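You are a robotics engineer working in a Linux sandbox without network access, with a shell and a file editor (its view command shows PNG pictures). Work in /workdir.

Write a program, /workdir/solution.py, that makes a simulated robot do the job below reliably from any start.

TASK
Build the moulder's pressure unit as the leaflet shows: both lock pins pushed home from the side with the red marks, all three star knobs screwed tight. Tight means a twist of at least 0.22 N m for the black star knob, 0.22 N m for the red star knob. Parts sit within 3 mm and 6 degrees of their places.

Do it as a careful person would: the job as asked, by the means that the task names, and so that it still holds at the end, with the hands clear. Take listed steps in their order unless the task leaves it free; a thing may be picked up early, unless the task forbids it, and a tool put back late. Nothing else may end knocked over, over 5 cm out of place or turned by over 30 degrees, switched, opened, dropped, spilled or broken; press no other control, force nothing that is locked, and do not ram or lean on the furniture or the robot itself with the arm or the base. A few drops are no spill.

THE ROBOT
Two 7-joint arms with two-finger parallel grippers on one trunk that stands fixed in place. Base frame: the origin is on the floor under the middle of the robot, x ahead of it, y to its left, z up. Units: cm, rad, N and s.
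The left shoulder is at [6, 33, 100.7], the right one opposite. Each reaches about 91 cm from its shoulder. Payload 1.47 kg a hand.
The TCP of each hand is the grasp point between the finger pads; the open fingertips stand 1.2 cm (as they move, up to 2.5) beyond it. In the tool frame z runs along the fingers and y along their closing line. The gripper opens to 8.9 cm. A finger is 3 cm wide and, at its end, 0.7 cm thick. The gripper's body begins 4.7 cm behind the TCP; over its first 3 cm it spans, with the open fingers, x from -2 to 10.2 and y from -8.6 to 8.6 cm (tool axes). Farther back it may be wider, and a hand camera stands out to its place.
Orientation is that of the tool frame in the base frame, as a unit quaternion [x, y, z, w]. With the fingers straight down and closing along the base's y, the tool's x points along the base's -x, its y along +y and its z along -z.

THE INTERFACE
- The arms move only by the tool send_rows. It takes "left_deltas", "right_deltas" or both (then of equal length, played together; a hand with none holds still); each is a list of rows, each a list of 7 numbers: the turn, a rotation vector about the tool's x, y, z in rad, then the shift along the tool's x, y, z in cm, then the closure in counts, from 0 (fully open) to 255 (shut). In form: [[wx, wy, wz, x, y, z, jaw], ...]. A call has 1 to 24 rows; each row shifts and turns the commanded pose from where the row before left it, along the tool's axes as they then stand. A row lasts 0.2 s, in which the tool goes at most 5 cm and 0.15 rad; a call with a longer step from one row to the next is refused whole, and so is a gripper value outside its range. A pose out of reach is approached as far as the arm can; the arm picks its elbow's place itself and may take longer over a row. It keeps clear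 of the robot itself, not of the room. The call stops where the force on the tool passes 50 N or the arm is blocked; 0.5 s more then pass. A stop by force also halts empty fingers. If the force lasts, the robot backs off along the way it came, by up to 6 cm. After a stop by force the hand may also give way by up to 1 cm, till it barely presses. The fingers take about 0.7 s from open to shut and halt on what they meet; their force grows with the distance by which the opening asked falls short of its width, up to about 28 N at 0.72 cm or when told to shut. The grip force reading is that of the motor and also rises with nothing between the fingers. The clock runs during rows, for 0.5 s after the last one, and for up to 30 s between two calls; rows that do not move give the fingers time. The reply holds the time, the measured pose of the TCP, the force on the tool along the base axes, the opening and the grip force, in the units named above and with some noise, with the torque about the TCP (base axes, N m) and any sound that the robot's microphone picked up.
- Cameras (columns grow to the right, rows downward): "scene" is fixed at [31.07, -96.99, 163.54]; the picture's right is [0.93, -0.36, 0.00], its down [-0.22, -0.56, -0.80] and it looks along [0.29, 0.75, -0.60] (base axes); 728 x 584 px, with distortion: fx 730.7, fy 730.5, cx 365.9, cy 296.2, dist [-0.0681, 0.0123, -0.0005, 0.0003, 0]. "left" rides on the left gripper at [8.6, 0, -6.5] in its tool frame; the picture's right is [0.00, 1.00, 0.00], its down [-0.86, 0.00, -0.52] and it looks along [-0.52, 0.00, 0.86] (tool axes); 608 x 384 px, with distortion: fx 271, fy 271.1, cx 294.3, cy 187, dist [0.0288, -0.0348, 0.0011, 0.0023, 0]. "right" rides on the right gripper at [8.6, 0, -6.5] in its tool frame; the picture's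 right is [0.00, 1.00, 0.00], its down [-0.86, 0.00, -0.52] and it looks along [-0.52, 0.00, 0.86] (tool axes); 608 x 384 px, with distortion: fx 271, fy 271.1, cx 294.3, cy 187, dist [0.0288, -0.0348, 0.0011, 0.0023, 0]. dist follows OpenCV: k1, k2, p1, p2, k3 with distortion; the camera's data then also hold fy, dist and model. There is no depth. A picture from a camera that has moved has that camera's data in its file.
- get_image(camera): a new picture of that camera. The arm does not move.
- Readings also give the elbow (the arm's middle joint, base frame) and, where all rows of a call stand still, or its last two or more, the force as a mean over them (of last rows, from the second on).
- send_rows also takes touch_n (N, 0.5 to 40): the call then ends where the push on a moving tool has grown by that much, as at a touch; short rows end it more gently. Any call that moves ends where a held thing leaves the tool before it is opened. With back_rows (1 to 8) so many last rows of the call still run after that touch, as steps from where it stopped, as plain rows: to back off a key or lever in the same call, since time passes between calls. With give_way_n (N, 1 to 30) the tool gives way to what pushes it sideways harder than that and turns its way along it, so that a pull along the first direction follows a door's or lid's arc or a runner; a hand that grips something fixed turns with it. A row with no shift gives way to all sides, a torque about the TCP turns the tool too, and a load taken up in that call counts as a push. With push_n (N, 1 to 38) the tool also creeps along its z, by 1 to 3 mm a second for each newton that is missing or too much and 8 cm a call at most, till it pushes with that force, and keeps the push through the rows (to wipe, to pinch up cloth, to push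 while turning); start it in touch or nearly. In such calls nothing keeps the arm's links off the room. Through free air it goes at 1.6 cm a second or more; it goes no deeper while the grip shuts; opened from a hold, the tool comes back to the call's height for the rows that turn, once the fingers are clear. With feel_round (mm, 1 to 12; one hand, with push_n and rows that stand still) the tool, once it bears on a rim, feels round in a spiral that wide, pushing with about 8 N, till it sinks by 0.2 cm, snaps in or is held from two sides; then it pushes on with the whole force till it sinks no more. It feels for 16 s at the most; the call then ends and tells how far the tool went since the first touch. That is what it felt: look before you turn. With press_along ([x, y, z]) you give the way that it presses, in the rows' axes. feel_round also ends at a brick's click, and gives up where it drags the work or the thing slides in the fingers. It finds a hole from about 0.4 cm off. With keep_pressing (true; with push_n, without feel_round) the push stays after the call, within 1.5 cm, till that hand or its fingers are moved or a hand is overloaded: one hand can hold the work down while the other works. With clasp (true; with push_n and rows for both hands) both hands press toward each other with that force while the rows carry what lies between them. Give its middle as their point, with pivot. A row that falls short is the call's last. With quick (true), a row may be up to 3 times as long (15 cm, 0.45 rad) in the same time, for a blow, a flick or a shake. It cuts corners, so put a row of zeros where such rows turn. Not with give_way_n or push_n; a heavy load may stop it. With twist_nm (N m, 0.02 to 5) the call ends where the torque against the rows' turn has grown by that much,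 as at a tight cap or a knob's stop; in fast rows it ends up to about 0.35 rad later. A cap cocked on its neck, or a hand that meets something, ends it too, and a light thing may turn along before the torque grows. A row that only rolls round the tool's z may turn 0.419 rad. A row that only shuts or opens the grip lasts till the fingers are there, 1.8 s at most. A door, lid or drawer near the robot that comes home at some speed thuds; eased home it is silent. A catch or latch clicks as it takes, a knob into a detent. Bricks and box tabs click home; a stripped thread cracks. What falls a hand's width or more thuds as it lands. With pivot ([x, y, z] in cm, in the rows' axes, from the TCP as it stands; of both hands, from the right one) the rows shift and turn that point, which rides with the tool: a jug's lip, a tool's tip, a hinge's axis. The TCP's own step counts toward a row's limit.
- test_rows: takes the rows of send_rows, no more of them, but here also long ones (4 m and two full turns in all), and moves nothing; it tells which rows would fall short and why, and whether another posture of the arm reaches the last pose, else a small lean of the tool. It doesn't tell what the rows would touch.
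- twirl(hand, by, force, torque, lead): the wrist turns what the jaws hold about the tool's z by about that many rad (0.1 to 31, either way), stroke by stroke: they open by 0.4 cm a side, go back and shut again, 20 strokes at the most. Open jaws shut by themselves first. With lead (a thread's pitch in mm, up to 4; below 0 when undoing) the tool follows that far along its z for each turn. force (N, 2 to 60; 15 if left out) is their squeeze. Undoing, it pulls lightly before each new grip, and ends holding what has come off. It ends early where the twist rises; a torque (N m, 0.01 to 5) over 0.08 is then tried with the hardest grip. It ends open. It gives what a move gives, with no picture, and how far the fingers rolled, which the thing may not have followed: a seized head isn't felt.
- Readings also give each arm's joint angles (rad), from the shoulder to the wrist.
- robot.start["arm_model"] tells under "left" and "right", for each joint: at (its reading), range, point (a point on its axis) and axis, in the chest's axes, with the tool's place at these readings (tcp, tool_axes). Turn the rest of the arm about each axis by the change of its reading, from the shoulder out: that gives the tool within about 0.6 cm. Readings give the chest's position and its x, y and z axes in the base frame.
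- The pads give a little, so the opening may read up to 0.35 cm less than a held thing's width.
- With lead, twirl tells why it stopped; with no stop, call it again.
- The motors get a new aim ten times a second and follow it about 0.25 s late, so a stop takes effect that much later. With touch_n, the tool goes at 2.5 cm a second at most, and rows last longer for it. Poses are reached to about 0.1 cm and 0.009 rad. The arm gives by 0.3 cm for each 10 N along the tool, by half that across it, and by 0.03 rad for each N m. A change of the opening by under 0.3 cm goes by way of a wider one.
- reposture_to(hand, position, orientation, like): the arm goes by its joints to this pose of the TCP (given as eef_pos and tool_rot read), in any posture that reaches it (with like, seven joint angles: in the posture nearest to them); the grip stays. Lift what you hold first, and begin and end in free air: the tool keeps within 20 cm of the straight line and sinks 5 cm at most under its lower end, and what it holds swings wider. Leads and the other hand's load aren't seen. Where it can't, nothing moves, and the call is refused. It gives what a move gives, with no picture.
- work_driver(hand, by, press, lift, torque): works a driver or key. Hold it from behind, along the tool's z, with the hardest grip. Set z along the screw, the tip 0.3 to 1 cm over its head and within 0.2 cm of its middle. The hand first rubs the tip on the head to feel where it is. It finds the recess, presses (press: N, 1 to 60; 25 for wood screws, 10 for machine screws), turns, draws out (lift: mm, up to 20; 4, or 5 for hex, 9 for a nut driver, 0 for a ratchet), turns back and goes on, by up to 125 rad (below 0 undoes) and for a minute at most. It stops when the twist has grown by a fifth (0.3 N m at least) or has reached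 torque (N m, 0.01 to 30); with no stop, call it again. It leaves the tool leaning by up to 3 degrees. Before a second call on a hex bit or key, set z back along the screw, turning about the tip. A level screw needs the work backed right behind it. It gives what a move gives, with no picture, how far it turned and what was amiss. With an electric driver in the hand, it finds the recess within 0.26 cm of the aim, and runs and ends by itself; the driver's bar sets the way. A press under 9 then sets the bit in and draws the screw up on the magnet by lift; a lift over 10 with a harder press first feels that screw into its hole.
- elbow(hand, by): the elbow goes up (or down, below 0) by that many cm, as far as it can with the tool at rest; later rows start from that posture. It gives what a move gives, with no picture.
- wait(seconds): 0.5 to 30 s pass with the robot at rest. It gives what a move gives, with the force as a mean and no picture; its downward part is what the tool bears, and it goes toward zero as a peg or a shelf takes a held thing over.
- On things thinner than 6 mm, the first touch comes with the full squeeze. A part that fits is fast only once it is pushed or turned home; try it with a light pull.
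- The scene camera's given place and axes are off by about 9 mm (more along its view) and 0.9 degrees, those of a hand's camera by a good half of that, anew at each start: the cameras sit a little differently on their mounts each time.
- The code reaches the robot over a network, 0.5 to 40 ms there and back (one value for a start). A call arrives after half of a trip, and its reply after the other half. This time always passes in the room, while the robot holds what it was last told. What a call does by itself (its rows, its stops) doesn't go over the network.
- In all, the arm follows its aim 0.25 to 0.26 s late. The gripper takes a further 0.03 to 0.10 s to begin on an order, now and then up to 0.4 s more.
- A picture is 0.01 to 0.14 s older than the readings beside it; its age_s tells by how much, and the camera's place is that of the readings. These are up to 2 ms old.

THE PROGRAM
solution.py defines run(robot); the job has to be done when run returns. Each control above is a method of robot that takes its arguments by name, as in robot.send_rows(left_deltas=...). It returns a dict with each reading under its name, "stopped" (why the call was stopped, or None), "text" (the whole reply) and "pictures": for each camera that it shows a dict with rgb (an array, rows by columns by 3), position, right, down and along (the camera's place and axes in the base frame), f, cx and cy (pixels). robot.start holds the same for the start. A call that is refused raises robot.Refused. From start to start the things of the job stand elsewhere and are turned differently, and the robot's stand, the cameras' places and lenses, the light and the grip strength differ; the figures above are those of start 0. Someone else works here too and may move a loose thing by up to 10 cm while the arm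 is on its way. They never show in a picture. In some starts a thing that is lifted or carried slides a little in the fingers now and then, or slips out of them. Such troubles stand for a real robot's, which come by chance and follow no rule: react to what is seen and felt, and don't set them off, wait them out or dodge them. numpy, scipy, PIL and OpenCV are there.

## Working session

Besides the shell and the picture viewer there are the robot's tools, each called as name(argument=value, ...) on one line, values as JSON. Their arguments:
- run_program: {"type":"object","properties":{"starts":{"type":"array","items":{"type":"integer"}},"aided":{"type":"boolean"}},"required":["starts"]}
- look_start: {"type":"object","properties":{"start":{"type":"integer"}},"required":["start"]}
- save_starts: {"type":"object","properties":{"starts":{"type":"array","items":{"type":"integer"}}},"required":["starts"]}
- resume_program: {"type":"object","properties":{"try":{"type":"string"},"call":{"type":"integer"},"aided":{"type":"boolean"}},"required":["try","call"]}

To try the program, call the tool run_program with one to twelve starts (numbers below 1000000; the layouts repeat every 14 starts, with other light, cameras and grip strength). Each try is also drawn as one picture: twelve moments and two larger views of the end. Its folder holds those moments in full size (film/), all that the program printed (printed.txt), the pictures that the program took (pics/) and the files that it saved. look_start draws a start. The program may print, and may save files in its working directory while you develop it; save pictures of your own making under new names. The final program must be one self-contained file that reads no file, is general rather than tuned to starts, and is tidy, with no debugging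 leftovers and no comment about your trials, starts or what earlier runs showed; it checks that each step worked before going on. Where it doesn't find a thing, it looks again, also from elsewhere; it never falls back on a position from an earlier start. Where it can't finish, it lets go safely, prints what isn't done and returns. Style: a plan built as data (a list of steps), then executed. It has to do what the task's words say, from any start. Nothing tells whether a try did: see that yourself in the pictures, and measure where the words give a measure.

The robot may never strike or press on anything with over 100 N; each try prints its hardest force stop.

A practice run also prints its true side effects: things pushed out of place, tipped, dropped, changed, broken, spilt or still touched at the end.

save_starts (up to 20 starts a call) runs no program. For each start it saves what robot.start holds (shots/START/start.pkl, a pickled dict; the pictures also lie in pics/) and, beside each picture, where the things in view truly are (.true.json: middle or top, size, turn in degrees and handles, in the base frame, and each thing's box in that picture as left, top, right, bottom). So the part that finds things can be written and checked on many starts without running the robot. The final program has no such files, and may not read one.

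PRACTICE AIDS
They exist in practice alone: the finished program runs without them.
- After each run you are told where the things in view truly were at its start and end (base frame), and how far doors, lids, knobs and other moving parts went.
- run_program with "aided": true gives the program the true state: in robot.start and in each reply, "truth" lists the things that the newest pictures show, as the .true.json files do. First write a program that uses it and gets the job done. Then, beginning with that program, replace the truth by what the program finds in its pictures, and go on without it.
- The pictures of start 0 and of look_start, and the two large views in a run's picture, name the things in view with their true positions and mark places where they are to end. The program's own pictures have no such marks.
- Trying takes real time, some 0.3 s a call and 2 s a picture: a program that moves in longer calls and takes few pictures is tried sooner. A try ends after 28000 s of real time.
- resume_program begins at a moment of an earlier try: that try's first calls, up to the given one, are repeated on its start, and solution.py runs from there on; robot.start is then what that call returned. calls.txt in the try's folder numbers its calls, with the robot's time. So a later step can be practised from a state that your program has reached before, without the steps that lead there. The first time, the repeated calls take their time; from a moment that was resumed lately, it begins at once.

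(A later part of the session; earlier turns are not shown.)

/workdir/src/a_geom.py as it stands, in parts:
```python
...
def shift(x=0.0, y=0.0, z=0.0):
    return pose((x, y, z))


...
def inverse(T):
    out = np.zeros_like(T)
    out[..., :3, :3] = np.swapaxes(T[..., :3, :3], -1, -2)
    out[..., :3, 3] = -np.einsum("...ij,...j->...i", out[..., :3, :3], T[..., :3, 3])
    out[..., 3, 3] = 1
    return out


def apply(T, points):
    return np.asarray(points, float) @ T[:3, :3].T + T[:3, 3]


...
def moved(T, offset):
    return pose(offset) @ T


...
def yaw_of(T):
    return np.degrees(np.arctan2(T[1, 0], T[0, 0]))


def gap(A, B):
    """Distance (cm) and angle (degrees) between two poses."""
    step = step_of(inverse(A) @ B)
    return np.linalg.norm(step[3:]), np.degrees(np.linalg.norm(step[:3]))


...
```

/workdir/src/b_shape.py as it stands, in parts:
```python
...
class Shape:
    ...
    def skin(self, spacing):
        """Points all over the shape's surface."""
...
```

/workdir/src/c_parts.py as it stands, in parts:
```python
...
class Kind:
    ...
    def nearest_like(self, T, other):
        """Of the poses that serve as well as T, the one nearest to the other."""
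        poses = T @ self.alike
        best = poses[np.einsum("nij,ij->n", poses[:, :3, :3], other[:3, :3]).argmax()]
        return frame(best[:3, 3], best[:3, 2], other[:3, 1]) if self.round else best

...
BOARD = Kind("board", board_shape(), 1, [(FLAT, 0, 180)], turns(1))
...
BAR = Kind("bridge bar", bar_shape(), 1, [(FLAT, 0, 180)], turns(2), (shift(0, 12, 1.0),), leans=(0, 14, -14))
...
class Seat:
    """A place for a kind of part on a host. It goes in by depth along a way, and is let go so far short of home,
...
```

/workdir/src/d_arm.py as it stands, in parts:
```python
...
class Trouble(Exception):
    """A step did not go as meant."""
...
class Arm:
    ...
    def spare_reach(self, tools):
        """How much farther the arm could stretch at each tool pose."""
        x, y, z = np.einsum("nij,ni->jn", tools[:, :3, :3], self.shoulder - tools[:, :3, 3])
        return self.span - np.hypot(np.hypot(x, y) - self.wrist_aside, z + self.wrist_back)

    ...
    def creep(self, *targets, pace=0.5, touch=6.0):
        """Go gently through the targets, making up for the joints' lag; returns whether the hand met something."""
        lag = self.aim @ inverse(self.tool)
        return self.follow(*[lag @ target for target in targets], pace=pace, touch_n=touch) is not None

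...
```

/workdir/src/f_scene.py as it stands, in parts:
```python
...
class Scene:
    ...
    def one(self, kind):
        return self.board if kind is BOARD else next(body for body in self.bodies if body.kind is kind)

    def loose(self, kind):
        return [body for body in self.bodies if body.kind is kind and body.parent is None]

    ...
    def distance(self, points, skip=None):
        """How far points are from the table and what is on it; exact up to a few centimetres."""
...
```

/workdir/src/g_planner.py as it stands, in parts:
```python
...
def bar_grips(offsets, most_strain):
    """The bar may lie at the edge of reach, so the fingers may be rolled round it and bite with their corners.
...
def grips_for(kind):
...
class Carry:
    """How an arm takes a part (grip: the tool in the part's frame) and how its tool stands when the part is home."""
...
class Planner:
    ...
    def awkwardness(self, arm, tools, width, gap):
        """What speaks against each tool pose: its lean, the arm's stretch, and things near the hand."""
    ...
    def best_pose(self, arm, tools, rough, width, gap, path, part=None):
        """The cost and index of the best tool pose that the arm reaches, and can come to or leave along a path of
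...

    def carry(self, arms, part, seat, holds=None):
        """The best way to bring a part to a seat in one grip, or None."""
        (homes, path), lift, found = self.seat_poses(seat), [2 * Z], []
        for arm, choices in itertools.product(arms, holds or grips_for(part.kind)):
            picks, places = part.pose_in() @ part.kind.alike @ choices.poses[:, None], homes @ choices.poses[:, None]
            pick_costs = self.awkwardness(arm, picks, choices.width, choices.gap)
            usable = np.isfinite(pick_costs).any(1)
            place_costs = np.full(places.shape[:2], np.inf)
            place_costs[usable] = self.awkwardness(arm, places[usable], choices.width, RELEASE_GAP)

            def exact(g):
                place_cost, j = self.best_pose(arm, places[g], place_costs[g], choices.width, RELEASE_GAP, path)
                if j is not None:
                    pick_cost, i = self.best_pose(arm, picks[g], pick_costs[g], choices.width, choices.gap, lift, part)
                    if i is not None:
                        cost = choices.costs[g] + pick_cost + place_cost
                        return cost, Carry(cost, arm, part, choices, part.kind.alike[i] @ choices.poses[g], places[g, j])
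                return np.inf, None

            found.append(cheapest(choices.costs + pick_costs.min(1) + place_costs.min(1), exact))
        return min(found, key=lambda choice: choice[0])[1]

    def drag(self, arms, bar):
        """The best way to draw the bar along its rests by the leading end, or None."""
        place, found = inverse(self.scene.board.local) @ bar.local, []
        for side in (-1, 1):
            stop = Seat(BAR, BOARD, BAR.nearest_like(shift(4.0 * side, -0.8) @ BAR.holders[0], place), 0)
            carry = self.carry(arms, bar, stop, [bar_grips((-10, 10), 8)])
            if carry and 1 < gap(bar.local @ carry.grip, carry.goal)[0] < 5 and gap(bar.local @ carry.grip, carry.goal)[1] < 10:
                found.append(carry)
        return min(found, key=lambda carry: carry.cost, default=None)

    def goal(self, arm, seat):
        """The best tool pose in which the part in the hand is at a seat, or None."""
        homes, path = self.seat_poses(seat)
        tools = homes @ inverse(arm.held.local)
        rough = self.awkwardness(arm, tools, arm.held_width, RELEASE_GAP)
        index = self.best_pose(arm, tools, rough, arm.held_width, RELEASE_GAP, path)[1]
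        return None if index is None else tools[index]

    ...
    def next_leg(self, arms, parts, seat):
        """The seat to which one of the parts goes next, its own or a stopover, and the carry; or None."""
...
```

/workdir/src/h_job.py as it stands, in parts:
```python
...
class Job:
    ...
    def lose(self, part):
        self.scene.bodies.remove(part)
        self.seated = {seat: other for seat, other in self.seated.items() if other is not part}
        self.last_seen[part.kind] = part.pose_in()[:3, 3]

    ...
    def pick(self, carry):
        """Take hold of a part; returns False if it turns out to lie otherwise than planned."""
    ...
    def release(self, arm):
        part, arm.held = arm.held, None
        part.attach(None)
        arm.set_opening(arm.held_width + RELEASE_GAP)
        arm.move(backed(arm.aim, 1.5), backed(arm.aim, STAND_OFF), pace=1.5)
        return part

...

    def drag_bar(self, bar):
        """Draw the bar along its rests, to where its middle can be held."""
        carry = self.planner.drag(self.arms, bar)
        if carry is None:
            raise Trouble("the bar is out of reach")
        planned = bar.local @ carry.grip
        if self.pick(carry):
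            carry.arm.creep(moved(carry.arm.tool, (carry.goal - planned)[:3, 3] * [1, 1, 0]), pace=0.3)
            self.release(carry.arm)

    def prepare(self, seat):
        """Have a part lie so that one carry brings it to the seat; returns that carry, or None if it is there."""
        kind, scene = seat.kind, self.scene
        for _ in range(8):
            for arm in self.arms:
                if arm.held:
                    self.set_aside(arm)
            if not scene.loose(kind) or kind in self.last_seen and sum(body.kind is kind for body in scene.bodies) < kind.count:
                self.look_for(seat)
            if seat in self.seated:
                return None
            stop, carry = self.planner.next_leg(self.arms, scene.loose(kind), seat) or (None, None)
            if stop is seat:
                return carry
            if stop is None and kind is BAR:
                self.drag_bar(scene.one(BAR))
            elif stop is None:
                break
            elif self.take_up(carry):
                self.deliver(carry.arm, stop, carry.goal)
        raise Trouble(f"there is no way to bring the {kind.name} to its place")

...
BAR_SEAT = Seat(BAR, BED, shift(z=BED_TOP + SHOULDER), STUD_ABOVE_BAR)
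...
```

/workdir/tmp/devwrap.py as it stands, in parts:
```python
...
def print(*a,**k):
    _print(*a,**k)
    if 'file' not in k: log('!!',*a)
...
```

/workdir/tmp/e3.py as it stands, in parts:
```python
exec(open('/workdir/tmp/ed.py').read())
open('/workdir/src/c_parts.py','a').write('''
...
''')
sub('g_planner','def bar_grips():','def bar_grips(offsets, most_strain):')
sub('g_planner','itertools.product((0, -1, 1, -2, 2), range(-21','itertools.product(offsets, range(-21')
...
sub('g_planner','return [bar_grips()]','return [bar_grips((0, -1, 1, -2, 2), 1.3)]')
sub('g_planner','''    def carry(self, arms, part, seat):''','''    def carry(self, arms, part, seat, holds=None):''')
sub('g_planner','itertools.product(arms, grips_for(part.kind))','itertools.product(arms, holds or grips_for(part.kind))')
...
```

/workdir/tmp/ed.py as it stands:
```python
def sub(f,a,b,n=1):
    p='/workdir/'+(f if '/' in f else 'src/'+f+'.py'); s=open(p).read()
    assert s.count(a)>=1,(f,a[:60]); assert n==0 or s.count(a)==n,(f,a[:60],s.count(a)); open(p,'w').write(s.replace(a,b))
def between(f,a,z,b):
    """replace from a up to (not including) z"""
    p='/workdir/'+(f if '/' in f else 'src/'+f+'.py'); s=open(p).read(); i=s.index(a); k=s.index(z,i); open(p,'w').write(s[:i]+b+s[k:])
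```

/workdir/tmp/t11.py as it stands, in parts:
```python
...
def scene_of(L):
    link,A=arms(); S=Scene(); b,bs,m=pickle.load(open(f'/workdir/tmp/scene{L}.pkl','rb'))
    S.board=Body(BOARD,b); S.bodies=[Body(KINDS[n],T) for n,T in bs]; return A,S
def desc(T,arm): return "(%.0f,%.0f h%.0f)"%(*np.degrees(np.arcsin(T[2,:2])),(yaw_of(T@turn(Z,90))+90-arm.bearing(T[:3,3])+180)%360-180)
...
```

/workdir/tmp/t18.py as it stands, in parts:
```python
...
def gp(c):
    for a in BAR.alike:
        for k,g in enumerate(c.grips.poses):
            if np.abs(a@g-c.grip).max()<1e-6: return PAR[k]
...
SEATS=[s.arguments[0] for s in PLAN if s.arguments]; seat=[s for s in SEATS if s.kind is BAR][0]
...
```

```bash
cd /workdir && cat src/f_scene.py; cat tmp/t19.py; cat tmp/devwrap.py; cat build.py
```

```text
# ---------------------------------------------------------------- the things on the table

TABLE_AREA = np.array([[48.0, 100.0], [-52.0, 72.0]])
LIKELY, SURE = 0.3, 0.55

# How far a part may be from its seat: turns (degrees) about and shifts (cm) along its own axes.
PLAY = {BED: ([0, 0, 0.3], [0.1, 0.1, 0.05]), PLATE: ([0, 0, 0.4], [0.06, 0.15, 0.02]), BAR: ([0, 0, 0.2], [0.05, 0.05, 0.02]),
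        UPRIGHT: ([0.2, 0.2, 0.5], [0.03, 0.03, 0]), PIN: ([0, 0, 0], [0.02, 0.02, 0.15]), GUIDE: ([0, 0, 0.2], [0.03, 0.03, 0])}


class Scene:
    """Where everything is believed to be."""

    def __init__(self):
        self.board = None
        self.bodies = []

    def one(self, kind):
        return self.board if kind is BOARD else next(body for body in self.bodies if body.kind is kind)

    def loose(self, kind):
        return [body for body in self.bodies if body.kind is kind and body.parent is None]

    def locate(self, seat):
        """The pose in which a part is let go at a seat, and the way into it, in the room."""
        host = self.one(seat.host).pose_in()
        return host @ seat.let_go, host[:3, :3] @ seat.way

    def distance(self, points, skip=None):
        """How far points are from the table and what is on it; exact up to a few centimetres."""
        flat = points.reshape(-1, 3)
        nearest = flat[:, 2] - TABLE_TOP
        low = np.flatnonzero(nearest < 19)
        for body in filter(None, [self.board, *self.bodies]):
            if body is not skip and not isinstance(body.parent, Arm):
                shape, local = body.kind.shape, apply(inverse(body.pose_in()), flat[low])
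                near = ((local > shape.low - 5) & (local < shape.high + 5)).all(1)
                nearest[low[near]] = np.minimum(nearest[low[near]], shape.distance(local[near]))
        return nearest.reshape(points.shape[:-1])

    def behind_board(self, points):
        """How deep points are in the space where the leaflet leans."""
        x, y, z = np.moveaxis(points if self.board is None else apply(inverse(self.board.local), points), -1, 0)
        return np.zeros_like(x) if self.board is None else np.maximum(0, np.minimum(y - 17.5 - 0.47 * (z + 1), 28 - np.abs(x)))

    def ground(self, spots, bodies=()):
        """The height of the table, the board or the bodies at each spot (x, y)."""
        points = np.column_stack([spots, np.full(len(spots), TABLE_TOP)])
        if self.board is None:
            return np.full(len(spots), BOARD_TOP)
        on_board = (np.abs(apply(inverse(self.board.local), points)[:, :2]) < BOARD.shape.high[:2]).all(1)
        heights = np.where(on_board, BOARD_TOP, TABLE_TOP)
        for body in bodies:
            T, shape = body.pose_in(), body.kind.shape
            eye = T[:3, 3] + 1000 * Z
            near, back = passing(shape, T, eye, unit(points - eye)), inverse(T)
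            if len(near):
                entry = shape.entry(apply(back, eye), apply(back, points[near])).min(0)
                heights[near] = np.maximum(heights[near], eye[2] + entry * (TABLE_TOP - eye[2]))
        return heights

    def resting_slack(self, body, cm=0.4, degrees=6.0):
        """Slack for a thing at rest; it may lean where the ground under it is not level."""
        under = self.ground(apply(body.local, body.kind.skin)[:, :2], [b for b in self.bodies if b is not body])
        uneven = np.ptp(under) > 0.3
        about = pose(apply(body.local, body.kind.shape.middle))
        return body.slack([5.0 if uneven else 0.7] * 2 + [degrees], [cm, cm, 0.5 if uneven else 0.06], about)

    def guesses(self, kind, rest, probes, sights, area):
        """Spot by spot, the poses of a kind lying in one way that agree best with the colours in the views."""
        shape, laid, period = kind.shape, kind.lying(rest), rest[2]
        narrow, ring = shape.halves[0, :2].min(), np.array([heading(72 * k) for k in range(5)])
        step = float(np.clip(0.25 * narrow, 0.3, 1.0))
        spots = np.stack(np.meshgrid(*[np.arange(*limits, step) for limits in area]), -1).reshape(-1, 2)
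        heights = self.ground(spots, [body for body in self.bodies if body.kind in (BED, PLATE)])
        nearby = np.max([self.ground(spots + 0.3 * shape.radius * way[:2]) for way in ring], 0)
        places = np.vstack([np.column_stack([spots, heights]), np.column_stack([spots, nearby])[nearby > heights]])
        anchor = apply(laid, shape.centres[0])
        rating = sights.share(kind.colour, places[:, None] + anchor + 0.6 * narrow * ring)
        places, rating = places[rating > 0.3], rating[rating > 0.3]
        wide = np.linalg.norm((apply(laid, kind.skin) - anchor)[:, :2], axis=1).max()
        merit = 0.15 + sights.share(None, places[:, None] + anchor + (wide + 0.8) * ring).clip(0, 0.35)
        order = np.argsort(-rating * merit)[:1200]
        yaws = np.linspace(0, period, int(np.ceil(np.radians(period) * shape.radius / (1.7 * step))), endpoint=False)
        poses, merit = np.tile([turn(Z, yaw) @ laid for yaw in yaws], (len(order), 1, 1)), np.repeat(merit[order], len(yaws))
        poses[:, :3, 3] += np.repeat(places[order], len(yaws), axis=0)
        for most, keep in ((2, 8000), (8, 2000), (32, 2000)):
            rating = probes.rate(sights, poses, most)
            order = np.argsort(-rating * merit)[:keep]
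            poses, rating, merit = poses[order], rating[order], merit[order]
        while len(poses) and rating[0] > 0.25:
            here = np.linalg.norm((poses - poses[0])[:, :2] @ np.r_[shape.centres[0], 1], axis=1) < max(narrow + 0.8, 0.6 * wide)
            rivals, starts = poses[here & (rating > (0.7 if wide < 4 else 0.9) * rating[0])], []
            while len(rivals) and len(starts) < 12:
                starts.append(rivals[0])
                rivals = rivals[wide * np.linalg.norm((rivals - rivals[0])[:, :3, :3], axis=1).max(1) > 0.8]
            yield starts
            poses, rating = poses[~here], rating[~here]

    def best_of(self, kind, starts, probes, sights):
        """The body that fits the views best from any of these poses, and its rating."""
        rivals = [Body(kind, T @ turn(Z, spin)) for T in starts for spin in kind.spins]
        views = closest_views(sights.views, apply(starts[0], kind.shape.middle))
        for most, jump, reaches, keep in ((2, 5 + int(kind.shape.radius), (3,), 3), (4, 4, (3, 2, 1.5, 1.5), 1)):
            ratings = {}
            for body in rivals:
                fit(views[:most], [body], {body: self.resting_slack(body)}, self.bodies, (jump,), reaches)
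                ratings[body] = edge_support(views[:most], [body], self.bodies)[0] * np.sqrt(probes.rate(sights, body.local[None])[0])
            rivals = sorted(rivals, key=ratings.get, reverse=True)[:keep]
        return rivals[0], ratings[rivals[0]]

    def search(self, kind, views, area=TABLE_AREA, expected=(), favour=0.1):
        """The likeliest thing of a kind in the views, other than the known bodies, and its rating. The expected
        poses are tried first, and with some favour."""
        sights, best = Sights(views, self.bodies), (None, 0.0)

        def leads():
            for T in expected:
                yield [T], Probes(kind.shape, T[2, :3]), favour, [body for body in self.bodies if body.kind is kind]
            for rest in kind.rests:
                probes = Probes(kind.shape, rest[0][2, :3])
                for starts in itertools.islice(self.guesses(kind, rest, probes, sights, area), 3):
                    yield starts, probes, 0.0, self.bodies

        for starts, probes, bonus, others in leads():
            body, rating = self.best_of(kind, starts, probes, sights)
            if rating + bonus > best[1] and not any(overlap(body, other) for other in others):
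                best = body, rating + bonus
            if best[1] > SURE:
                break
        return best

    def find_board(self, views):
        spots = np.stack(np.meshgrid(*[np.arange(*limits, 0.5) for limits in TABLE_AREA], [BOARD_TOP]), -1)[:, :, 0]
        blue = ndimage.binary_opening(Sights(views, ()).share("blue", spots.reshape(-1, 1, 3)).reshape(spots.shape[:2]) > 0.5, iterations=2)
        if blue.sum() < 2000:
            raise Trouble("the board is not in sight")
        centre, size, yaw = cv2.minAreaRect(spots[blue][:, :2].astype(np.float32))
        yaw = (yaw + 90 * (size[0] < size[1])) % 180 - 180
        self.board = Body(BOARD, shift(*centre, BOARD_TOP) @ turn(Z, yaw))
        fit(views, [self.board], {self.board: self.board.slack([0, 0, 2], [1, 1, 0])}, self.bodies, (12,), (5, 3, 2, 2))

    def find_pad(self, views):
        """Roughly where the bed's pad is, by its colour alone."""
        probes, sights = Probes(PAD.shape, Z), Sights(views, ())
        leads = [starts[0] for starts in itertools.islice(self.guesses(PAD, PAD.rests[0], probes, sights, TABLE_AREA), 3)]
        if not leads:
            raise Trouble("the bed is not in sight")
        return Body(PAD, leads[probes.rate(sights, np.array(leads)).argmax()])

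    def calibrate(self, views, pad):
        """Find how the cameras sit on the hands, and the bed, from views of the bed."""
        views = [view for view in views if np.linalg.norm(view.camera[:3, 3] - pad.local[:3, 3]) < 42]

        def mounts():
            return {view.arm.camera: view.arm.camera.slack([0.7] * 3, [0.6] * 3) for view in views}

        fit(views, [pad], {**mounts(), pad: pad.slack([0, 0, 3], [1, 1, 0])}, reaches=(20, 14, 8, 5, 3))
        beds = pad.local @ PAD.alike
        bed = Body(BED, beds[Probes(BED.shape, Z).rate(Sights(views, ()), beds).argmax()])
        fit(views, [bed], {**mounts(), bed: bed.slack([0, 0, 3], [1, 1, 0.02])}, reaches=(3, 2, 1.5, 1.5, 1.5))
        if min(edge_support([view for view in views if view.arm.camera is camera], [bed], ())[0] for camera in mounts()) < 0.45:
            raise Trouble("the views of the bed do not agree")
        return bed

    def add_parts(self, views):
        for kind in PARTS:
            for number in range(kind.count):
                body, rating = self.search(kind, views, expected=[self.board.local @ T for T in kind.holders[number:number + 1]])
                if rating > LIKELY:
                    self.bodies.append(body)

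    def unit(self):
        return [body for body in self.bodies if body.rides_on(self.one(BED))]

    def track_unit(self, view, cm=0.3, degrees=1.0):
        """Fit the bed and the parts on it to a view; returns how well the view bears them out."""
        bed, members = self.one(BED), self.unit()
        fit([view], members, {bed: bed.slack([0, 0, degrees], [cm, cm, 0.02])}, self.bodies, (int(20 * cm), 4), (2,))
        slacks = {body: body.slack(*PLAY[body.kind], body.pose_in()) for body in members if body.kind in PLAY}
        fit([view], members, slacks, self.bodies, reaches=(2, 1.5, 1.5))
        return edge_support([view], members, self.bodies)[0]

    def find_unit(self, views):
        """Find the bed, with the parts on it, round where it was."""
        bed, steps = self.one(BED), np.arange(-12, 12.1, 0.6)
        top, before = next((body for body in self.unit() if body.kind is PLATE), Body(PAD, FLAT)), bed.local
        poses = np.array([shift(x, y) for x, y in itertools.product(steps, steps)])[:, None] @ before
        poses = (poses @ np.array([turn(Z, yaw) for yaw in range(-24, 25, 4)])).reshape(-1, 4, 4)
        sights = Sights(views, [body for body in self.bodies if not body.rides_on(bed)])
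        bed.local = poses[Probes(top.kind.shape, Z).rate(sights, poses @ top.local).argmax()]
        for view in views:
            self.track_unit(view, 0.8, 3.0)
        if edge_support(views, self.unit(), self.bodies)[0] < 0.45:
            bed.local = before
            raise Trouble("the unit is nowhere to be seen")

    def showing(self, part, eye):
        """The share of a part that other things leave to be seen from a point."""
        points = apply(part.pose_in(), part.kind.skin)
        hidden = np.zeros(len(points), bool)
        for body in self.bodies:
            if body is not part:
                back = inverse(body.pose_in())
                hidden |= body.kind.shape.hides(apply(back, eye), apply(back, points))
        return 1 - hidden.mean()

    def track(self, view, part, about, trials):
        """Fit a part to a view, from each of some (start, degrees, cm, handicap) with that slack about a frame;
        returns how well the view bears out the best of them."""
        found = []
        for (start, degrees, cm, handicap), spin in itertools.product(trials, part.kind.spins):
            part.local = start @ turn(Z, spin)
            slack = joined(part.slack(degrees, cm, about), part.slack([0, 0, 8 * part.kind.round], [0, 0, 0], part.pose_in()))
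            fit([view], [part], {part: slack}, self.bodies, (int(3 + 30 * max(cm)), 4), (3, 2, 1.5, 1.5))
            support = edge_support([view], [part], self.bodies)[0]
            found.append((support - handicap, support, part.local))
        _, support, part.local = max(found, key=lambda trial: trial[0])
        return support

    def track_held(self, view, part, doubtful=False):
        """Fit a part in the hand, where it was or where it may have slid or swung. A picture tells little of its
        distance."""
        sight = apply(part.pose_in(view), part.kind.shape.middle) - view.camera[:3, 3]
        pinch = shift(z=tip_reach(view.arm.opening) - 0.6)
        about, before = frame(apply(view.tool @ pinch, (0, 0, 0)), sight, view.tool[:3, 1]), part.local
        support = self.track(view, part, about, [(before, [0.7, 0.7, 0.7], [0.15, 0.06, 0.03], 0), (before, [4, 7, 4], [0.6, 0.1, 0.15], 0.08)])
        if doubtful or support < 0.5:
            down, along = -view.tool[2, :3], before[:3, np.argmax(part.kind.shape.high)]
            slides = [0.8 * down, *np.outer(np.arange(-2, 3) * part.kind.shape.radius / 4, along)]
            starts = [moved(pinch @ turn(Y, swing) @ inverse(pinch) @ before, slide) for swing in range(-60, 61, 15) for slide in slides]
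            trials = [(start, [3, 7, 3], [0.6, 0.1, 0.4], 0.12) for start in starts]
            support = self.track(view, part, about, [(part.local, [0.3] * 3, [0.03] * 3, 0), *trials])
        return support

    def track_placed(self, view, part):
        """Fit a part that has been let go, where it should be or nearby."""
        trials = [(part.local, [1, 1, 1], [0.1, 0.1, 0.1], 0), (part.local, [5, 5, 3], [0.5, 0.5, 0.5], 0.08)]
        return self.track(view, part, pose(apply(part.pose_in(), part.kind.shape.middle)), trials)


def overlap(a, b):
    """Whether two bodies are deep in each other."""
    return b.kind.shape.distance(apply(inverse(b.pose_in()) @ a.pose_in(), np.vstack([a.kind.skin, a.kind.shape.centres]))).min() < -0.23


def closest_views(views, point):
    showing = [view for view in views if view.project(point[None], 10)[2][0] and view.meet(point[None], ())[0] > 1]
    return sorted(showing, key=lambda view: np.linalg.norm(view.camera[:3, 3] - point))
exec(open('/workdir/tmp/t11.py').read().split('def cdesc')[0])
for L in (3,1,10):
    A,S=scene_of(L); P=Planner(S); AR=list(A.values()); t0=time.time(); bar=S.one(BAR)
    c=P.drag(AR,bar); print(L,c and (c.arm.side,c.cost,c.grip[:3,3],desc(c.goal,c.arm),(c.goal-bar.local@c.grip)[:3,3]))
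    if c:
        bar.local=c.goal@inverse(c.grip); stop,c=P.next_leg(AR,[bar],BAR_SEAT); print(c.cost,desc(bar.local@c.grip,c.arm),stop.home[:3,3],time.time()-t0)
# dev-only logging: wraps the job's methods, saves pictures and states
import pickle,time,traceback
np.set_printoptions(precision=2,suppress=True,linewidth=200)
DEV=dict(pics=[],truth=[],calls=0,t0=time.time(),states={})
NAMES={'moulder bed':BED,'side guide':GUIDE,'bridge upright':UPRIGHT,'lock pin':PIN,'nylon washer':WASHER,'pressure plate':PLATE,'gap sleeve':SLEEVE,'bridge bar':BAR,'black star knob':BLACK_KNOB,'red star knob':RED_KNOB,'blue parts board':BOARD}
KINDS={k.name:k for k in NAMES.values()}
LOG=open('log.txt','w')
def log(*a):
    j=DEV.get('job'); t=j.arms[0].link.readings['time_s'] if j else 0
    print(f"[{DEV['calls']} {t:.0f}s]",*a,file=LOG,flush=True)
_print=print
def print(*a,**k):
    _print(*a,**k)
    if 'file' not in k: log('!!',*a)
def err(body):
    ts=[t for t in DEV['truth'] if NAMES.get(t['name']) is body.kind]
    if not ts: return ''
    T=body.pose_in(); c=apply(T,body.kind.shape.middle); t=min(ts,key=lambda t:np.linalg.norm(t['centre']-c))
    yaw='' if body.kind.round else ' y%.1f'%((yaw_of(T)-t['yaw']+90)%180-90)
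    return f"err{c-t['centre']} t{angle_between(T[:3,2],Z):.0f}/{t['tilt']}{yaw}"
def snapshot(j):
    B=j.scene.bodies
    par=lambda b:None if b.parent is None else b.parent.side if isinstance(b.parent,Arm) else B.index(b.parent) if b.parent in B else None
    seats=[s.arguments[0] if s.arguments else None for s in PLAN]
    return dict(board=j.scene.board and j.scene.board.local,bodies=[(b.kind.name,b.local,par(b)) for b in B],seated={seats.index(s):B.index(b) for s,b in j.seated.items() if b in B},
        arms={a.side:(a.camera.local,list(a.board_colours),a.jaw,a.held_width,a.aim) for a in j.arms},calls=DEV['calls'])
def restore(j,st):
    A={a.side:a for a in j.arms}; j.scene.board=None if st['board'] is None else Body(BOARD,st['board']); B=j.scene.bodies=[Body(KINDS[n],T) for n,T,_ in st['bodies']]
    for a in j.arms: a.held=None
    for b,(_,_,p) in zip(B,st['bodies']):
        b.parent=None if p is None else A[p] if isinstance(p,str) else B[p]
        if isinstance(p,str): A[p].held=b
    j.seated={PLAN[i].arguments[0]:B[k] for i,k in st['seated'].items()}
    for s,(c,bc,jaw,w,aim) in st['arms'].items(): a=A[s]; a.camera.local,a.board_colours,a.jaw,a.held_width,a.aim=c,list(bc),jaw,w,aim
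def wrap(cls,name,after=None,before=None):
    f=getattr(cls,name)
    def g(self,*a,**k):
        pre=before(self,*a,**k) if before else None
        r=f(self,*a,**k)
        if after: after(self,r,pre,*a,**k)
        return r
    setattr(cls,name,g)
def on_call(self,r,pre,control,**k):
    DEV['calls']+=1
    if control=='get_image':
        DEV['truth']=r.get('truth') or []; s=k['camera']; p=dict(r['pictures'][s]); p['rgb']=cv2.imencode('.png',p['rgb'])[1]
        p.update(cam=s,truth=DEV['truth'],readings={k:v for k,v in self.readings.items() if k.startswith(('left','right'))},state=snapshot(DEV['job']))
        with open('pics.pkl','ab') as f: pickle.dump(p,f)
        DEV['pics'].append(1)
    elif r['stopped'] and 'as was asked' not in r['stopped']: log('   stop:',r['stopped'][:150])
    for w in('thud','crack','click'):
        if w in r['text']: i=r['text'].index(w); log('   SOUND',r['text'][max(0,i-60):i+60].replace('\n',' '))
wrap(Link,'call',on_call)
pic=lambda:f"#{len(DEV['pics'])-1}"
def lean(T,arm): return "(%.0f,%.0f h%.0f)"%(*np.degrees(np.arcsin(T[2,:2].clip(-1,1))),(yaw_of(T@turn(Z,90))+90-arm.bearing(T[:3,3])+180)%360-180)
wrap(Scene,'search',lambda s,r,p,kind,*a,**k:log(f"  search {kind.name} {pic()} {r[1]:.2f}",r[0] and (r[0].local[:3,3],err(r[0]))) if len(a[0])!=8 or r[1]<0.5 else 0)
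wrap(Scene,'track_unit',lambda s,r,p,v,*a,**k:log(f"  unit {pic()} {r:.2f} moved",step_of(inverse(p)@s.one(BED).local)[2:]*[57.3,1,1,1],err(s.one(BED))) if DEV.get('lastunit') is not v and not DEV.update(lastunit=v) else 0,lambda s,*a,**k:s.one(BED).local)
def moved_by(part,p):
    d=step_of(part.kind.nearest_like(part.local,p)@inverse(p)); c=apply(part.local,part.kind.shape.middle)-apply(p,part.kind.shape.middle); return f"d{c} r{np.degrees(d[:3]).round(1)}"
wrap(Scene,'track_held',lambda s,r,p,v,part,*a:log(f"  held {pic()} {r:.2f}",moved_by(part,p),err(part),'open',v.arm.opening),lambda s,v,part,*a:part.local)
wrap(Scene,'track_placed',lambda s,r,p,v,part:log(f"  placed {pic()} {r:.2f}",moved_by(part,p),err(part)),lambda s,v,part:part.local)
wrap(Job,'pick',lambda j,r,p,c:log('  picked' if r else '  replan',c.arm.opening),lambda j,c:log(f" pick {c.part.kind.name} {c.arm.side} {c.cost:.1f} at {c.part.local[:3,3]}",lean(c.part.local@c.grip,c.arm),lean(c.goal,c.arm)))
wrap(Job,'press_in',lambda j,r,p,arm,seat,goal:log('  press_in',r,'off',(arm.tool-goal)[:3,3],'F',arm.reading('contact_force'),'M',arm.reading('moment')))
wrap(Job,'inspect',lambda j,r,p,arm,seat,out:log('  inspect out %.2f'%r) if seat.kind is PIN or abs(r-out)>.12 else 0)
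wrap(Arm,'creep',lambda a,r,p,*t,**k:log('   touch' if r else '   NOtouch',k.get('touch',6),'short',(a.tool-t[-1])[:3,3],'F',a.reading('contact_force')) if r or k.get('pace')==0.15 else 0)
wrap(Arm,'creep',lambda a,r,p,*t,**k:DEV.update(creep=(t[-1],a.tool)))
wrap(Arm,'set_opening',lambda a,r,p,o:log('   shut',a.opening,'before',step_of(inverse(DEV['creep'][0])@DEV['creep'][1])[3:],'after',step_of(inverse(DEV['creep'][0])@a.tool)*np.r_[[57]*3,1,1,1],'F',a.reading('contact_force')) if o==0 and gap(DEV['creep'][0],a.tool)[0]<1 else 0)
wrap(Arm,'twist',lambda a,r,p:DEV.setdefault('tw',[]).append(r))
wrap(Job,'tighten',lambda j,r,p,arm:log('  tighten',r,np.array(DEV.pop('tw'))))
wrap(Job,'run_down',lambda j,r,p,arm,start,t:log('  run_down',arm.side,lean(start,arm),'calls',DEV['calls']-p),lambda *a:DEV['calls'])
wrap(Job,'__init__',lambda j,r,p,robot:DEV.update(job=j))
def on_step(j,step):
    n=PLAN.index(step); log(f"== {n} {step.name} real {time.time()-DEV['t0']:.0f}"); DEV['states'][n]=snapshot(j); pickle.dump(DEV['states'],open('states.pkl','wb'))
wrap(Job,'attempt',None,on_step)
def dev_run(robot,resume=None,last=99):
    if 'arm_model' not in robot.start: robot.start['arm_model']=pickle.load(open('/workdir/shots/0/start.pkl','rb'))['arm_model']
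    job=Job(robot); first=0
    if resume:
        st=pickle.load(open(f'/workdir/runs/{resume[0]}/states.pkl','rb'))[resume[1]]; restore(job,st); first=resume[1]; DEV['calls']=st['calls']
    try:
        for step in PLAN[first:last+1]:
            if not job.attempt(step): print('Not done',step.name); break
        job.withdraw(); log('end real %.0f'%(time.time()-DEV['t0']))
    except Exception: print(traceback.format_exc())
"""python build.py            -> final solution.py
python build.py dev [args]  -> solution.py with logging"""
import glob,sys
s=''.join(open(f).read() for f in sorted(glob.glob('/workdir/src/*.py')))
if len(sys.argv)>1:
    s+='\n\n'+open('/workdir/tmp/devwrap.py').read()+f"\ndef run(robot): dev_run(robot,{sys.argv[2] if len(sys.argv)>2 else ''})\n"
compile(s,'solution.py','exec'); open('/workdir/solution.py','w').write(s); print(len(s.splitlines()),'lines')
```

```bash
cd /workdir && export OMP_NUM_THREADS=1 OPENBLAS_NUM_THREADS=1 && cat tmp/t11.py | head -40; cat tmp/t18.py; cat tmp/ed.py; cat tmp/rp.py
```

```text
exec(open('/workdir/tmp/dev.py').read())
KINDS={k.name:k for k in (*PARTS,BED)}
def scene_of(L):
    link,A=arms(); S=Scene(); b,bs,m=pickle.load(open(f'/workdir/tmp/scene{L}.pkl','rb'))
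    S.board=Body(BOARD,b); S.bodies=[Body(KINDS[n],T) for n,T in bs]; return A,S
def desc(T,arm): return "(%.0f,%.0f h%.0f)"%(*np.degrees(np.arcsin(T[2,:2])),(yaw_of(T@turn(Z,90))+90-arm.bearing(T[:3,3])+180)%360-180)
def cdesc(c): 
    x=''
    if c.part.kind is BAR:
        g=np.argmin([min(np.abs(a@p-c.grip).max() for a in BAR.alike) for p in c.grips.poses]); x=str(list(itertools.product((0,-2,2,-4,4),range(-21,22,3),range(-50,51,10),(1.4,1.0,0.8,0.6,0.45)))[g])
    return f"{c.arm.side[0]}{c.cost:.1f}{desc(c.part.pose_in()@c.grip,c.arm)}{desc(c.goal,c.arm)}{x}"
SE=[Seat(UPRIGHT,BED,shift(x,0,BED_TOP),2.7) for x in(10,-10)]+[Seat(PIN,BED,shift(x,-SOCKET_FACE-PIN_HEAD,PIN_HEIGHT)@turn(X,-90),4.17,1.7,Y) for x in(10,-10)]
SE+=[Seat(GUIDE,BED,shift(x,0,BED_TOP),1.5) for x in(DOWEL_X,-DOWEL_X)]+[Seat(PLATE,BED,shift(z=PLATE_HEIGHT),0.6),Seat(SLEEVE,PLATE,shift(z=BOSS_TOP),4.85),Seat(BAR,BED,shift(z=8.8),3.0)]
SE+=[Seat(WASHER,BAR,shift(x,0,1),2.0,0.5) for x in(10,-10)]+[Seat(BLACK_KNOB,BAR,shift(x,0,2.25),0.75) for x in(10,-10)]+[Seat(RED_KNOB,BAR,shift(z=1.75),0.75)]
if __name__=='__main__':
  for L in eval(sys.argv[1]):
    A,S=scene_of(L); P=Planner(S); AR=list(A.values()); o=f"L{L} "; t0=time.time(); pins=[]
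    for seat in SE:
        for k in range(4):
            st=P.next_leg(AR,S.loose(seat.kind),seat); cs=[st[1]] if st and st[0] is seat else []
            if cs or not st: break
            c=st[1]; p=c.part; o+=f"[via {cdesc(c)} "; p.local=c.goal@inverse(c.grip); o+=f"w{c.grips.width} {p.local[:2,3].round()} T{angle_between(p.local[:3,2],Z):.0f}]"
        if not cs: o+=f"\n   {seat.kind.name} NONE\n"; p.parent=S.one(seat.host); p.local=seat.home; continue
        c=min(cs,key=lambda c:c.cost); o+=(seat.kind.name.split()[-1][:3]+':'+cdesc(c)+' ')*int(c.cost>1.7 or seat.kind is BAR)
        c.part.parent=S.one(seat.host); c.part.local=seat.home
        if seat.kind is PIN:
            pins.append((c.part,seat)); c=P.push(AR,c.part,seat); o+='' if c else 'push NONE '
    for p,seat in pins:
        c=P.push(AR,p,seat); o+='' if c else 'push NONE '
    print(o,'%.0fs'%(time.time()-t0),flush=True)
exec(open('/workdir/tmp/t11.py').read().split('def cdesc')[0])
def gp(c):
    for a in BAR.alike:
        for k,g in enumerate(c.grips.poses):
            if np.abs(a@g-c.grip).max()<1e-6: return PAR[k]
PAR=[p for p in itertools.product((0, -1, 1, -2, 2), range(-21, 22, 3), range(-50, 51, 10), (1.4, 1.0, 0.8, 0.6, 0.45)) if (abs(p[0])+.5)*max(abs(np.sin(np.radians(p[2])))*np.cos(np.radians(p[2]))/p[3],1/3)<1.3]
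SEATS=[s.arguments[0] for s in PLAN if s.arguments]; seat=[s for s in SEATS if s.kind is BAR][0]
for L in eval(sys.argv[1]):
    A,S=scene_of(L); P=Planner(S); AR=list(A.values()); t0=time.time(); bar=S.one(BAR)
    leg=P.next_leg(AR,[bar],seat)
    if not leg: print(L,'NONE'); continue
    stop,c=leg; o=f"L{L} {'direct' if stop is seat else 'stop'} {c.arm.side} {c.cost:.1f} {gp(c)} {desc(bar.local@c.grip,c.arm)} {desc(c.goal,c.arm)}"
    if stop is not seat:
        bar.local=S.board.local@stop.home; o+=f" at {bar.local[:2,3].round()} yaw {yaw_of(bar.local):.0f} lean {stop.lean} clear {S.distance(apply(bar.local,BAR.skin[BAR.skin[:,2]>.9]),bar).min():.1f}"
    for s in SEATS:
        if s.kind is BAR: break
        p=S.loose(s.kind)[0]; p.parent=S.one(s.host); p.local=s.home
    c=P.carry(AR,bar,seat); print(o,'then',c and f"{c.arm.side} {c.cost:.1f} {gp(c)}",'%.0fs'%(time.time()-t0),flush=True)
def sub(f,a,b,n=1):
    p='/workdir/'+(f if '/' in f else 'src/'+f+'.py'); s=open(p).read()
    assert s.count(a)>=1,(f,a[:60]); assert n==0 or s.count(a)==n,(f,a[:60],s.count(a)); open(p,'w').write(s.replace(a,b))
def between(f,a,z,b):
    """replace from a up to (not including) z"""
    p='/workdir/'+(f if '/' in f else 'src/'+f+'.py'); s=open(p).read(); i=s.index(a); k=s.index(z,i); open(p,'w').write(s[:i]+b+s[k:])
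import os,sys
exec(open('/workdir/tmp/dev.py').read())
KINDS={k.name:k for k in NAMES.values()}
src=open('/workdir/tmp/devwrap.py').read()
exec(src[src.index('def restore'):src.index('def wrap')])
def pics(run):
    out=[]
    with open(f'/workdir/runs/{run}/pics.pkl','rb') as f:
        while True:
            try: out.append(pickle.load(f))
            except EOFError: return out
def at(p,state=None):
    """job as it was when picture p was taken, and the view"""
    j=Job(FakeRobot()); link=j.arms[0].link; link.readings.update(p['readings']); restore(j,state or p['state'])
    return j,view_of(j,p)
def view_of(j,p):
    q=dict(p); q['rgb']=cv2.imdecode(p['rgb'],1); arm=[a for a in j.arms if a.side==p['cam']][0]
    keep=dict(arm.link.readings); arm.link.readings.update(p['readings']); v=View(q,arm); v.p=q; arm.link.readings.update(keep); return v
```

```bash
cd /workdir && export OMP_NUM_THREADS=1 OPENBLAS_NUM_THREADS=1 && cat > tmp/t20.py <<'E'
exec(open('/workdir/tmp/t11.py').read().split('def cdesc')[0])
A,S=scene_of(3); P=Planner(S); AR=list(A.values()); bar=S.one(BAR)
print('bar',bar.local[:3,3],yaw_of(bar.local),'board',S.board.local[:3,3],yaw_of(S.board.local),[a.shoulder for a in AR],AR[0].span)
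for b in S.bodies: print(b.kind.name,b.local[:3,3].round(1),round(yaw_of(b.local)))
for arm in AR:
  for offs in ((0,-1,1,-2,2),(-4,4),(-6,6),(-8,8),(-10,10)):
    g=bar_grips(offs,8)
    picks=bar.local@BAR.alike@g.poses[:,None]
    c=P.awkwardness(arm,picks,g.width,g.gap)
    sp=arm.spare_reach(picks.reshape(-1,4,4))
    print(arm.side,offs,np.isfinite(c).sum(),c.min(),sp.max())
E
python tmp/t20.py
```

```text
bar [81.52  4.53 75.99] -90.03089995139547 board [69.53  4.53 75.  ] -90.00928538457062 [array([  6.01,  33.01, 100.71]), array([  6.01, -32.99, 100.71])] 64.69228710714782
bed [66.5  7.2 75. ] -180
pressure plate [68.2 26.3 75. ] 17
bridge bar [81.5  4.5 76. ] -90
side guide [59.7 47.3 74.7] 7
side guide [66.5 36.5 75.1] 90
upright [ 59.5 -14.4  75. ] -90
upright [ 59.5 -21.   75. ] -90
lock pin [ 58.2 -27.   76.3] -90
lock pin [ 58.2 -32.   76.3] -90
red star knob [ 72.7 -20.1  75. ] 18
black star knob [60.1 -6.8 75. ] 48
black star knob [68.9 -6.9 75. ] -23
washer [ 80.5 -15.5  75.7] -90
washer [ 80.5 -22.   75.7] -90
gap sleeve [ 49.8 -29.   74.9] 180
left (0, -1, 1, -2, 2) 0 inf 3.152216843325455
left (-4, 4) 0 inf 3.5796494055003265
left (-6, 6) 0 inf 3.9503097014066455
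left (-8, 8) 5 1.3271529775374806 4.307528538210413
left (-10, 10) 17 1.0920051624270355 4.664675695015141
right (0, -1, 1, -2, 2) 0 inf 0.713812048319852
right (-4, 4) 0 inf 1.297274536818442
right (-6, 6) 0 inf 1.84246494952977
right (-8, 8) 3 1.8397473311837156 2.3409016237417575
right (-10, 10) 6 1.4111940652424955 2.8545005932485026
```

View /workdir/shots/3/pics/000_scene.png

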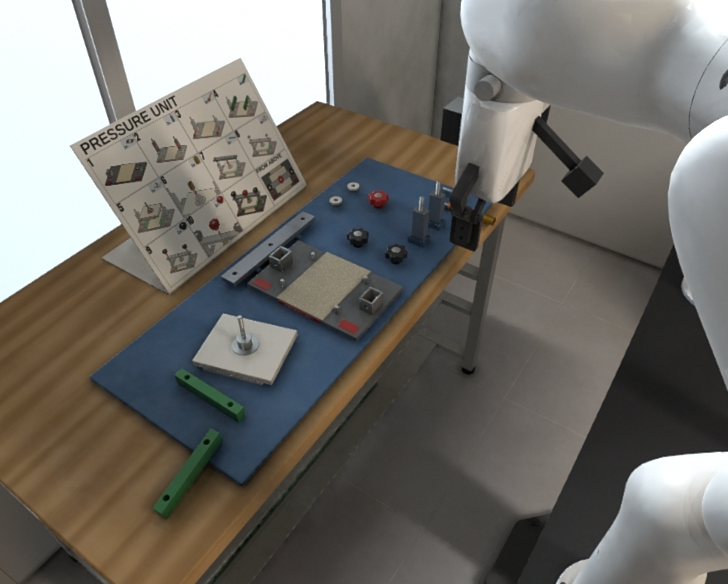

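```bash
cd /workdir && export OMP_NUM_THREADS=1 OPENBLAS_NUM_THREADS=1 && cat > tmp/t20.py <<'E'
exec(open('/workdir/tmp/t11.py').read().split('def cdesc')[0])
A,S=scene_of(3); P=Planner(S); AR=list(A.values()); bar=S.one(BAR); b0=bar.local
g=grips_for(BAR)[0]
for dx in (0,-0.4,-0.8):
  o=f'dx {dx}: '
  for dy in (-5,-4,-2,0,2,3,4,5):
    bar.local=moved(b0,(dx,dy,0))
    picks=bar.local@BAR.alike@g.poses[:,None]
    c=np.array([P.awkwardness(arm,picks,g.width,g.gap) for arm in AR])
    o+=f'{dy}:{np.isfinite(c).sum((1,2))} '
  print(o)
bar.local=b0
place=inverse(S.board.local)@bar.local
for side in (-1,1):
    stop = Seat(BAR, BOARD, BAR.nearest_like(shift(4.0 * side, -0.8) @ BAR.holders[0], place), 0)
    for arm in AR:
        c=P.carry([arm],bar,stop,[bar_grips((-10,10),8)])
        print(side,arm.side,(S.board.local@stop.home)[:3,3],c and (c.cost,gap(bar.local@c.grip,c.goal),(bar.local@c.grip)[:3,3],c.goal[:3,3]))
E
python tmp/t20.py
```

```text
dx 0: -5:[0 0] -4:[0 0] -2:[0 0] 0:[0 0] 2:[0 0] 3:[0 0] 4:[0 0] 5:[2 0] 
dx -0.4: -5:[0 1] -4:[0 0] -2:[0 0] 0:[0 0] 2:[0 0] 3:[0 0] 4:[0 0] 5:[0 0] 
dx -0.8: -5:[0 8] -4:[0 1] -2:[0 0] 0:[0 0] 2:[0 0] 3:[0 0] 4:[0 0] 5:[0 0] 
-1 left [80.73  8.53 76.  ] None
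-1 right [80.73  8.53 76.  ] None
1 left [80.73  0.53 76.  ] None
1 right [80.73  0.53 76.  ] (np.float64(13.348261549402965), (np.float64(4.06712349612278), np.float64(0.5698212268305264)), array([80.9 , -5.51, 78.68]), array([80.14, -9.51, 78.69]))
```

```bash
cd /workdir && export OMP_NUM_THREADS=1 OPENBLAS_NUM_THREADS=1 && cat > tmp/t21.py <<'E'
exec(open('/workdir/tmp/t18.py').read().split('for L in eval')[0])
for L in eval(sys.argv[1]):
    A,S=scene_of(L); P=Planner(S); AR=list(A.values()); t0=time.time(); bar=S.one(BAR); b0=bar.local
    free={}
    for d in (0,8,12,16,-8,-12,-16):
        bar.local=moved(b0,(0,d,0)); free[d]=S.distance(apply(bar.local,BAR.skin[BAR.skin[:,2]>.9]),bar).min()
    for s in SEATS:
        if s.kind is BAR: break
        p=S.loose(s.kind)[0]; p.parent=S.one(s.host); p.local=s.home
    o=f"L{L} y{b0[1,3]:.0f} "
    for d in (0,8,12,16,-8,-12,-16):
        bar.local=moved(b0,(0,d,-0.33*(d!=0)))
        c=P.carry(AR,bar,seat); o+=f"| {d}{'' if free[d]>0.9 else '!'}: "+(f"{c.arm.side[0]}{c.cost:.1f}{gp(c)}".replace(' ','') if c else '-')+' '
    print(o,'%.0fs'%(time.time()-t0),flush=True)
E
python tmp/t21.py 'range(0,7)' > tmp/o1.txt & python tmp/t21.py 'range(7,14)' > tmp/o2.txt; wait; cat tmp/o1.txt tmp/o2.txt
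```

```text
L0 y10 | 0: l5.1(0,12,20,0.6) | 8: l4.9(0,9,20,0.6) | 12: l4.8(0,9,20,0.6) | 16!: l4.8(0,9,20,0.6) | -8!: - | -12!: - | -16!: -  4s
L1 y5 | 0: l6.2(0,15,30,0.45) | 8: l5.7(0,12,20,0.45) | 12: l5.7(0,12,20,0.45) | 16: - | -8!: - | -12!: - | -16!: r5.8(0,-12,20,0.45)  2s
L2 y5 | 0: l6.1(0,15,30,0.45) | 8: l5.6(0,12,20,0.45) | 12: l5.4(0,9,30,0.45) | 16: l4.7(0,9,20,0.6) | -8!: - | -12!: - | -16!: r5.7(0,-12,20,0.45)  2s
L3 y5 | 0: - | 8: - | 12: l5.3(0,9,30,0.45) | 16: l4.8(0,9,20,0.6) | -8!: - | -12!: - | -16!: r5.9(0,-12,20,0.45)  2s
L4 y9 | 0: l5.1(0,12,20,0.6) | 8!: l5.0(0,9,20,0.6) | 12!: l4.9(0,9,20,0.6) | 16!: l4.9(0,9,10,0.45) | -8!: - | -12!: - | -16!: -  2s
L5 y9 | 0: l5.2(0,12,20,0.6) | 8: l4.8(0,9,20,0.6) | 12: l4.7(0,9,20,0.6) | 16!: l4.7(0,9,20,0.6) | -8!: - | -12!: - | -16!: -  2s
L6 y15 | 0: l4.7(0,12,20,0.6) | 8: l4.8(0,9,20,0.6) | 12: l4.8(0,9,10,0.6) | 16: l4.8(0,9,10,0.6) | -8!: - | -12!: - | -16!: -  2s
L7 y4 | 0: l6.1(0,15,20,0.45) | 8!: l5.3(0,9,30,0.6) | 12!: l4.9(0,9,20,0.6) | 16!: l4.8(0,9,20,0.6) | -8!: - | -12!: r6.0(0,-12,20,0.45) | -16!: r5.3(0,-9,30,0.6)  4s
L8 y9 | 0: l5.0(0,12,20,0.6) | 8!: l4.8(0,9,20,0.6) | 12!: l4.7(0,9,20,0.6) | 16!: - | -8!: - | -12!: - | -16!: r6.1(0,-12,30,0.45)  2s
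L9 y10 | 0: l5.3(0,12,30,0.6) | 8: l5.1(0,9,20,0.6) | 12: l5.0(0,9,20,0.6) | 16: l4.9(0,9,10,0.45) | -8!: - | -12!: - | -16!: -  2s
L10 y15 | 0: l5.0(0,12,10,0.6) | 8: l5.3(0,9,20,0.6) | 12: l4.8(0,9,10,0.6) | 16: l4.8(0,9,10,0.6) | -8!: - | -12!: - | -16!: -  3s
L11 y10 | 0: l5.0(0,12,20,0.6) | 8!: l5.0(0,9,20,0.6) | 12!: l4.9(0,9,20,0.6) | 16!: l5.3(-1,9,10,0.6) | -8!: - | -12!: - | -16!: r6.5(0,-12,30,0.45)  2s
L12 y10 | 0: l5.5(0,12,30,0.8) | 8: l4.9(0,9,20,0.6) | 12: l4.8(0,9,20,0.6) | 16: l4.8(0,9,20,0.6) | -8!: - | -12!: - | -16!: -  2s
L13 y5 | 0: l6.1(0,15,30,0.45) | 8: l5.7(0,12,20,0.45) | 12: l5.2(0,9,30,0.6) | 16: l4.8(0,9,20,0.6) | -8!: - | -12!: - | -16!: r5.7(0,-12,20,0.45)  2s
```

```bash
cd /workdir && export OMP_NUM_THREADS=1 OPENBLAS_NUM_THREADS=1 && cat > tmp/e4.py <<'E'
exec(open('/workdir/tmp/ed.py').read())
between('g_planner','    def drag(self','    def goal(self','''    def drag(self, arms, bar, seat):
        """The best way to draw the bar lengthwise by its leading end, to where it can be carried from; or None."""
        ends, lay, found = bar_grips((-10, 10), 8), bar.local, []
        tools = (lay @ BAR.alike @ ends.poses[:, None]).reshape(-1, 4, 4)
        for arm, slide in itertools.product(arms, (-16, -12, -8, 8, 12, 16)):
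            offset = slide * lay[:3, 0] * [1, 1, 0]
            bar.local = moved(lay, offset)
            free = self.scene.distance(apply(bar.local, BAR.skin[BAR.skin[:, 2] > 0.9]), bar).min() > 0.9
            onward = free and self.carry(arms, bar, seat)
            bar.local = lay
            if onward:
                rough = self.awkwardness(arm, tools, ends.width, ends.gap) + np.repeat(ends.costs, len(BAR.alike))
                rough[(tools - lay)[:, :3, 3] @ offset < 0] = np.inf
                cost, index = self.best_pose(arm, tools, rough, ends.width, ends.gap, [offset / 2, offset], bar)
                if index is not None:
                    found.append(Carry(cost + 2 * onward.cost, arm, bar, ends, inverse(lay) @ tools[index], moved(tools[index], offset)))
        return min(found, key=lambda carry: carry.cost, default=None)

''')
sub('g_planner','def carry(self, arms, part, seat, holds=None):','def carry(self, arms, part, seat):')
sub('g_planner','holds or grips_for(part.kind)','grips_for(part.kind)')
between('h_job','    def drag_bar(self','    def prepare(self','''    def drag_bar(self, seat):
        """Draw the bar along by one end to where its middle can be held, and let that end down."""
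        carry = self.planner.drag(self.arms, self.scene.one(BAR), seat)
        if carry is None:
            raise Trouble("the bar is out of reach")
        arm, offset = carry.arm, (carry.goal - carry.part.local @ carry.grip)[:3, 3]
        if self.pick(carry):
            arm.creep(moved(arm.tool, 0.2 * Z), moved(arm.tool, 0.2 * Z + offset), touch=8)
            arm.creep(moved(arm.tool, -1.3 * Z), pace=0.2, touch=3)
            self.lose(self.release(arm))

''')
sub('h_job','self.drag_bar(scene.one(BAR))','self.drag_bar(seat)')
E
python tmp/e4.py; cat > tmp/t19.py <<'E'
exec(open('/workdir/tmp/t18.py').read().split('for L in eval')[0])
for L in (3,1,10):
    A,S=scene_of(L); P=Planner(S); AR=list(A.values()); t0=time.time(); bar=S.one(BAR)
    c=P.drag(AR,bar,seat); print(L,c and (c.arm.side,c.cost,c.grip[:3,3],desc(c.goal,c.arm),(c.goal-bar.local@c.grip)[:3,3]))
    if c:
        bar.local=moved(c.goal@inverse(c.grip),-.3*Z); stop,c=P.next_leg(AR,[bar],BAR_SEAT); print(c.cost,desc(bar.local@c.grip,c.arm),stop.home[:3,3],time.time()-t0)
E
head -20 tmp/dev.py; python tmp/t19.py
```

```text
import pickle,sys,glob,time,os
os.environ.setdefault('OMP_NUM_THREADS','1')
for f in sorted(glob.glob('/workdir/src/*.py')): exec(compile(open(f).read(),f,'exec'))
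np.set_printoptions(precision=2,suppress=True,linewidth=170)
RUNS={int(r.split('start')[1])%14:r for r in sorted(glob.glob('/workdir/runs/01[34]_start*'))}
START0=pickle.load(open('/workdir/shots/0/start.pkl','rb'))
class FakeRobot:
    start=START0
    class Refused(Exception): pass
def arms():
    link=Link(FakeRobot()); return link,{s:Arm(link,s) for s in('left','right')}
def load(run,link=None,A=None):
    if A is None: link,A=arms()
    P=pickle.load(open(run+'/pics.pkl','rb')); V=[]
    for p in P:
        if p['cam'] not in A: V.append(None); continue
        link.readings[p['cam']+'_opening']=p['open'+p['cam']]
        v=View(p,A[p['cam']]); v.tag=p['tag']; v.p=p; V.append(v)
    truth={}
    for p in P:
3 None
1 None
10 ('left', np.float64(16.910029959215073), array([-10.  ,  -0.29,   2.36]), '(0,-9 h-93)', array([ 0.01, 12.  ,  0.  ]))
4.937033719227981 (20,-9 h-85) [-32.   6.   0.] 6.303015470504761
```

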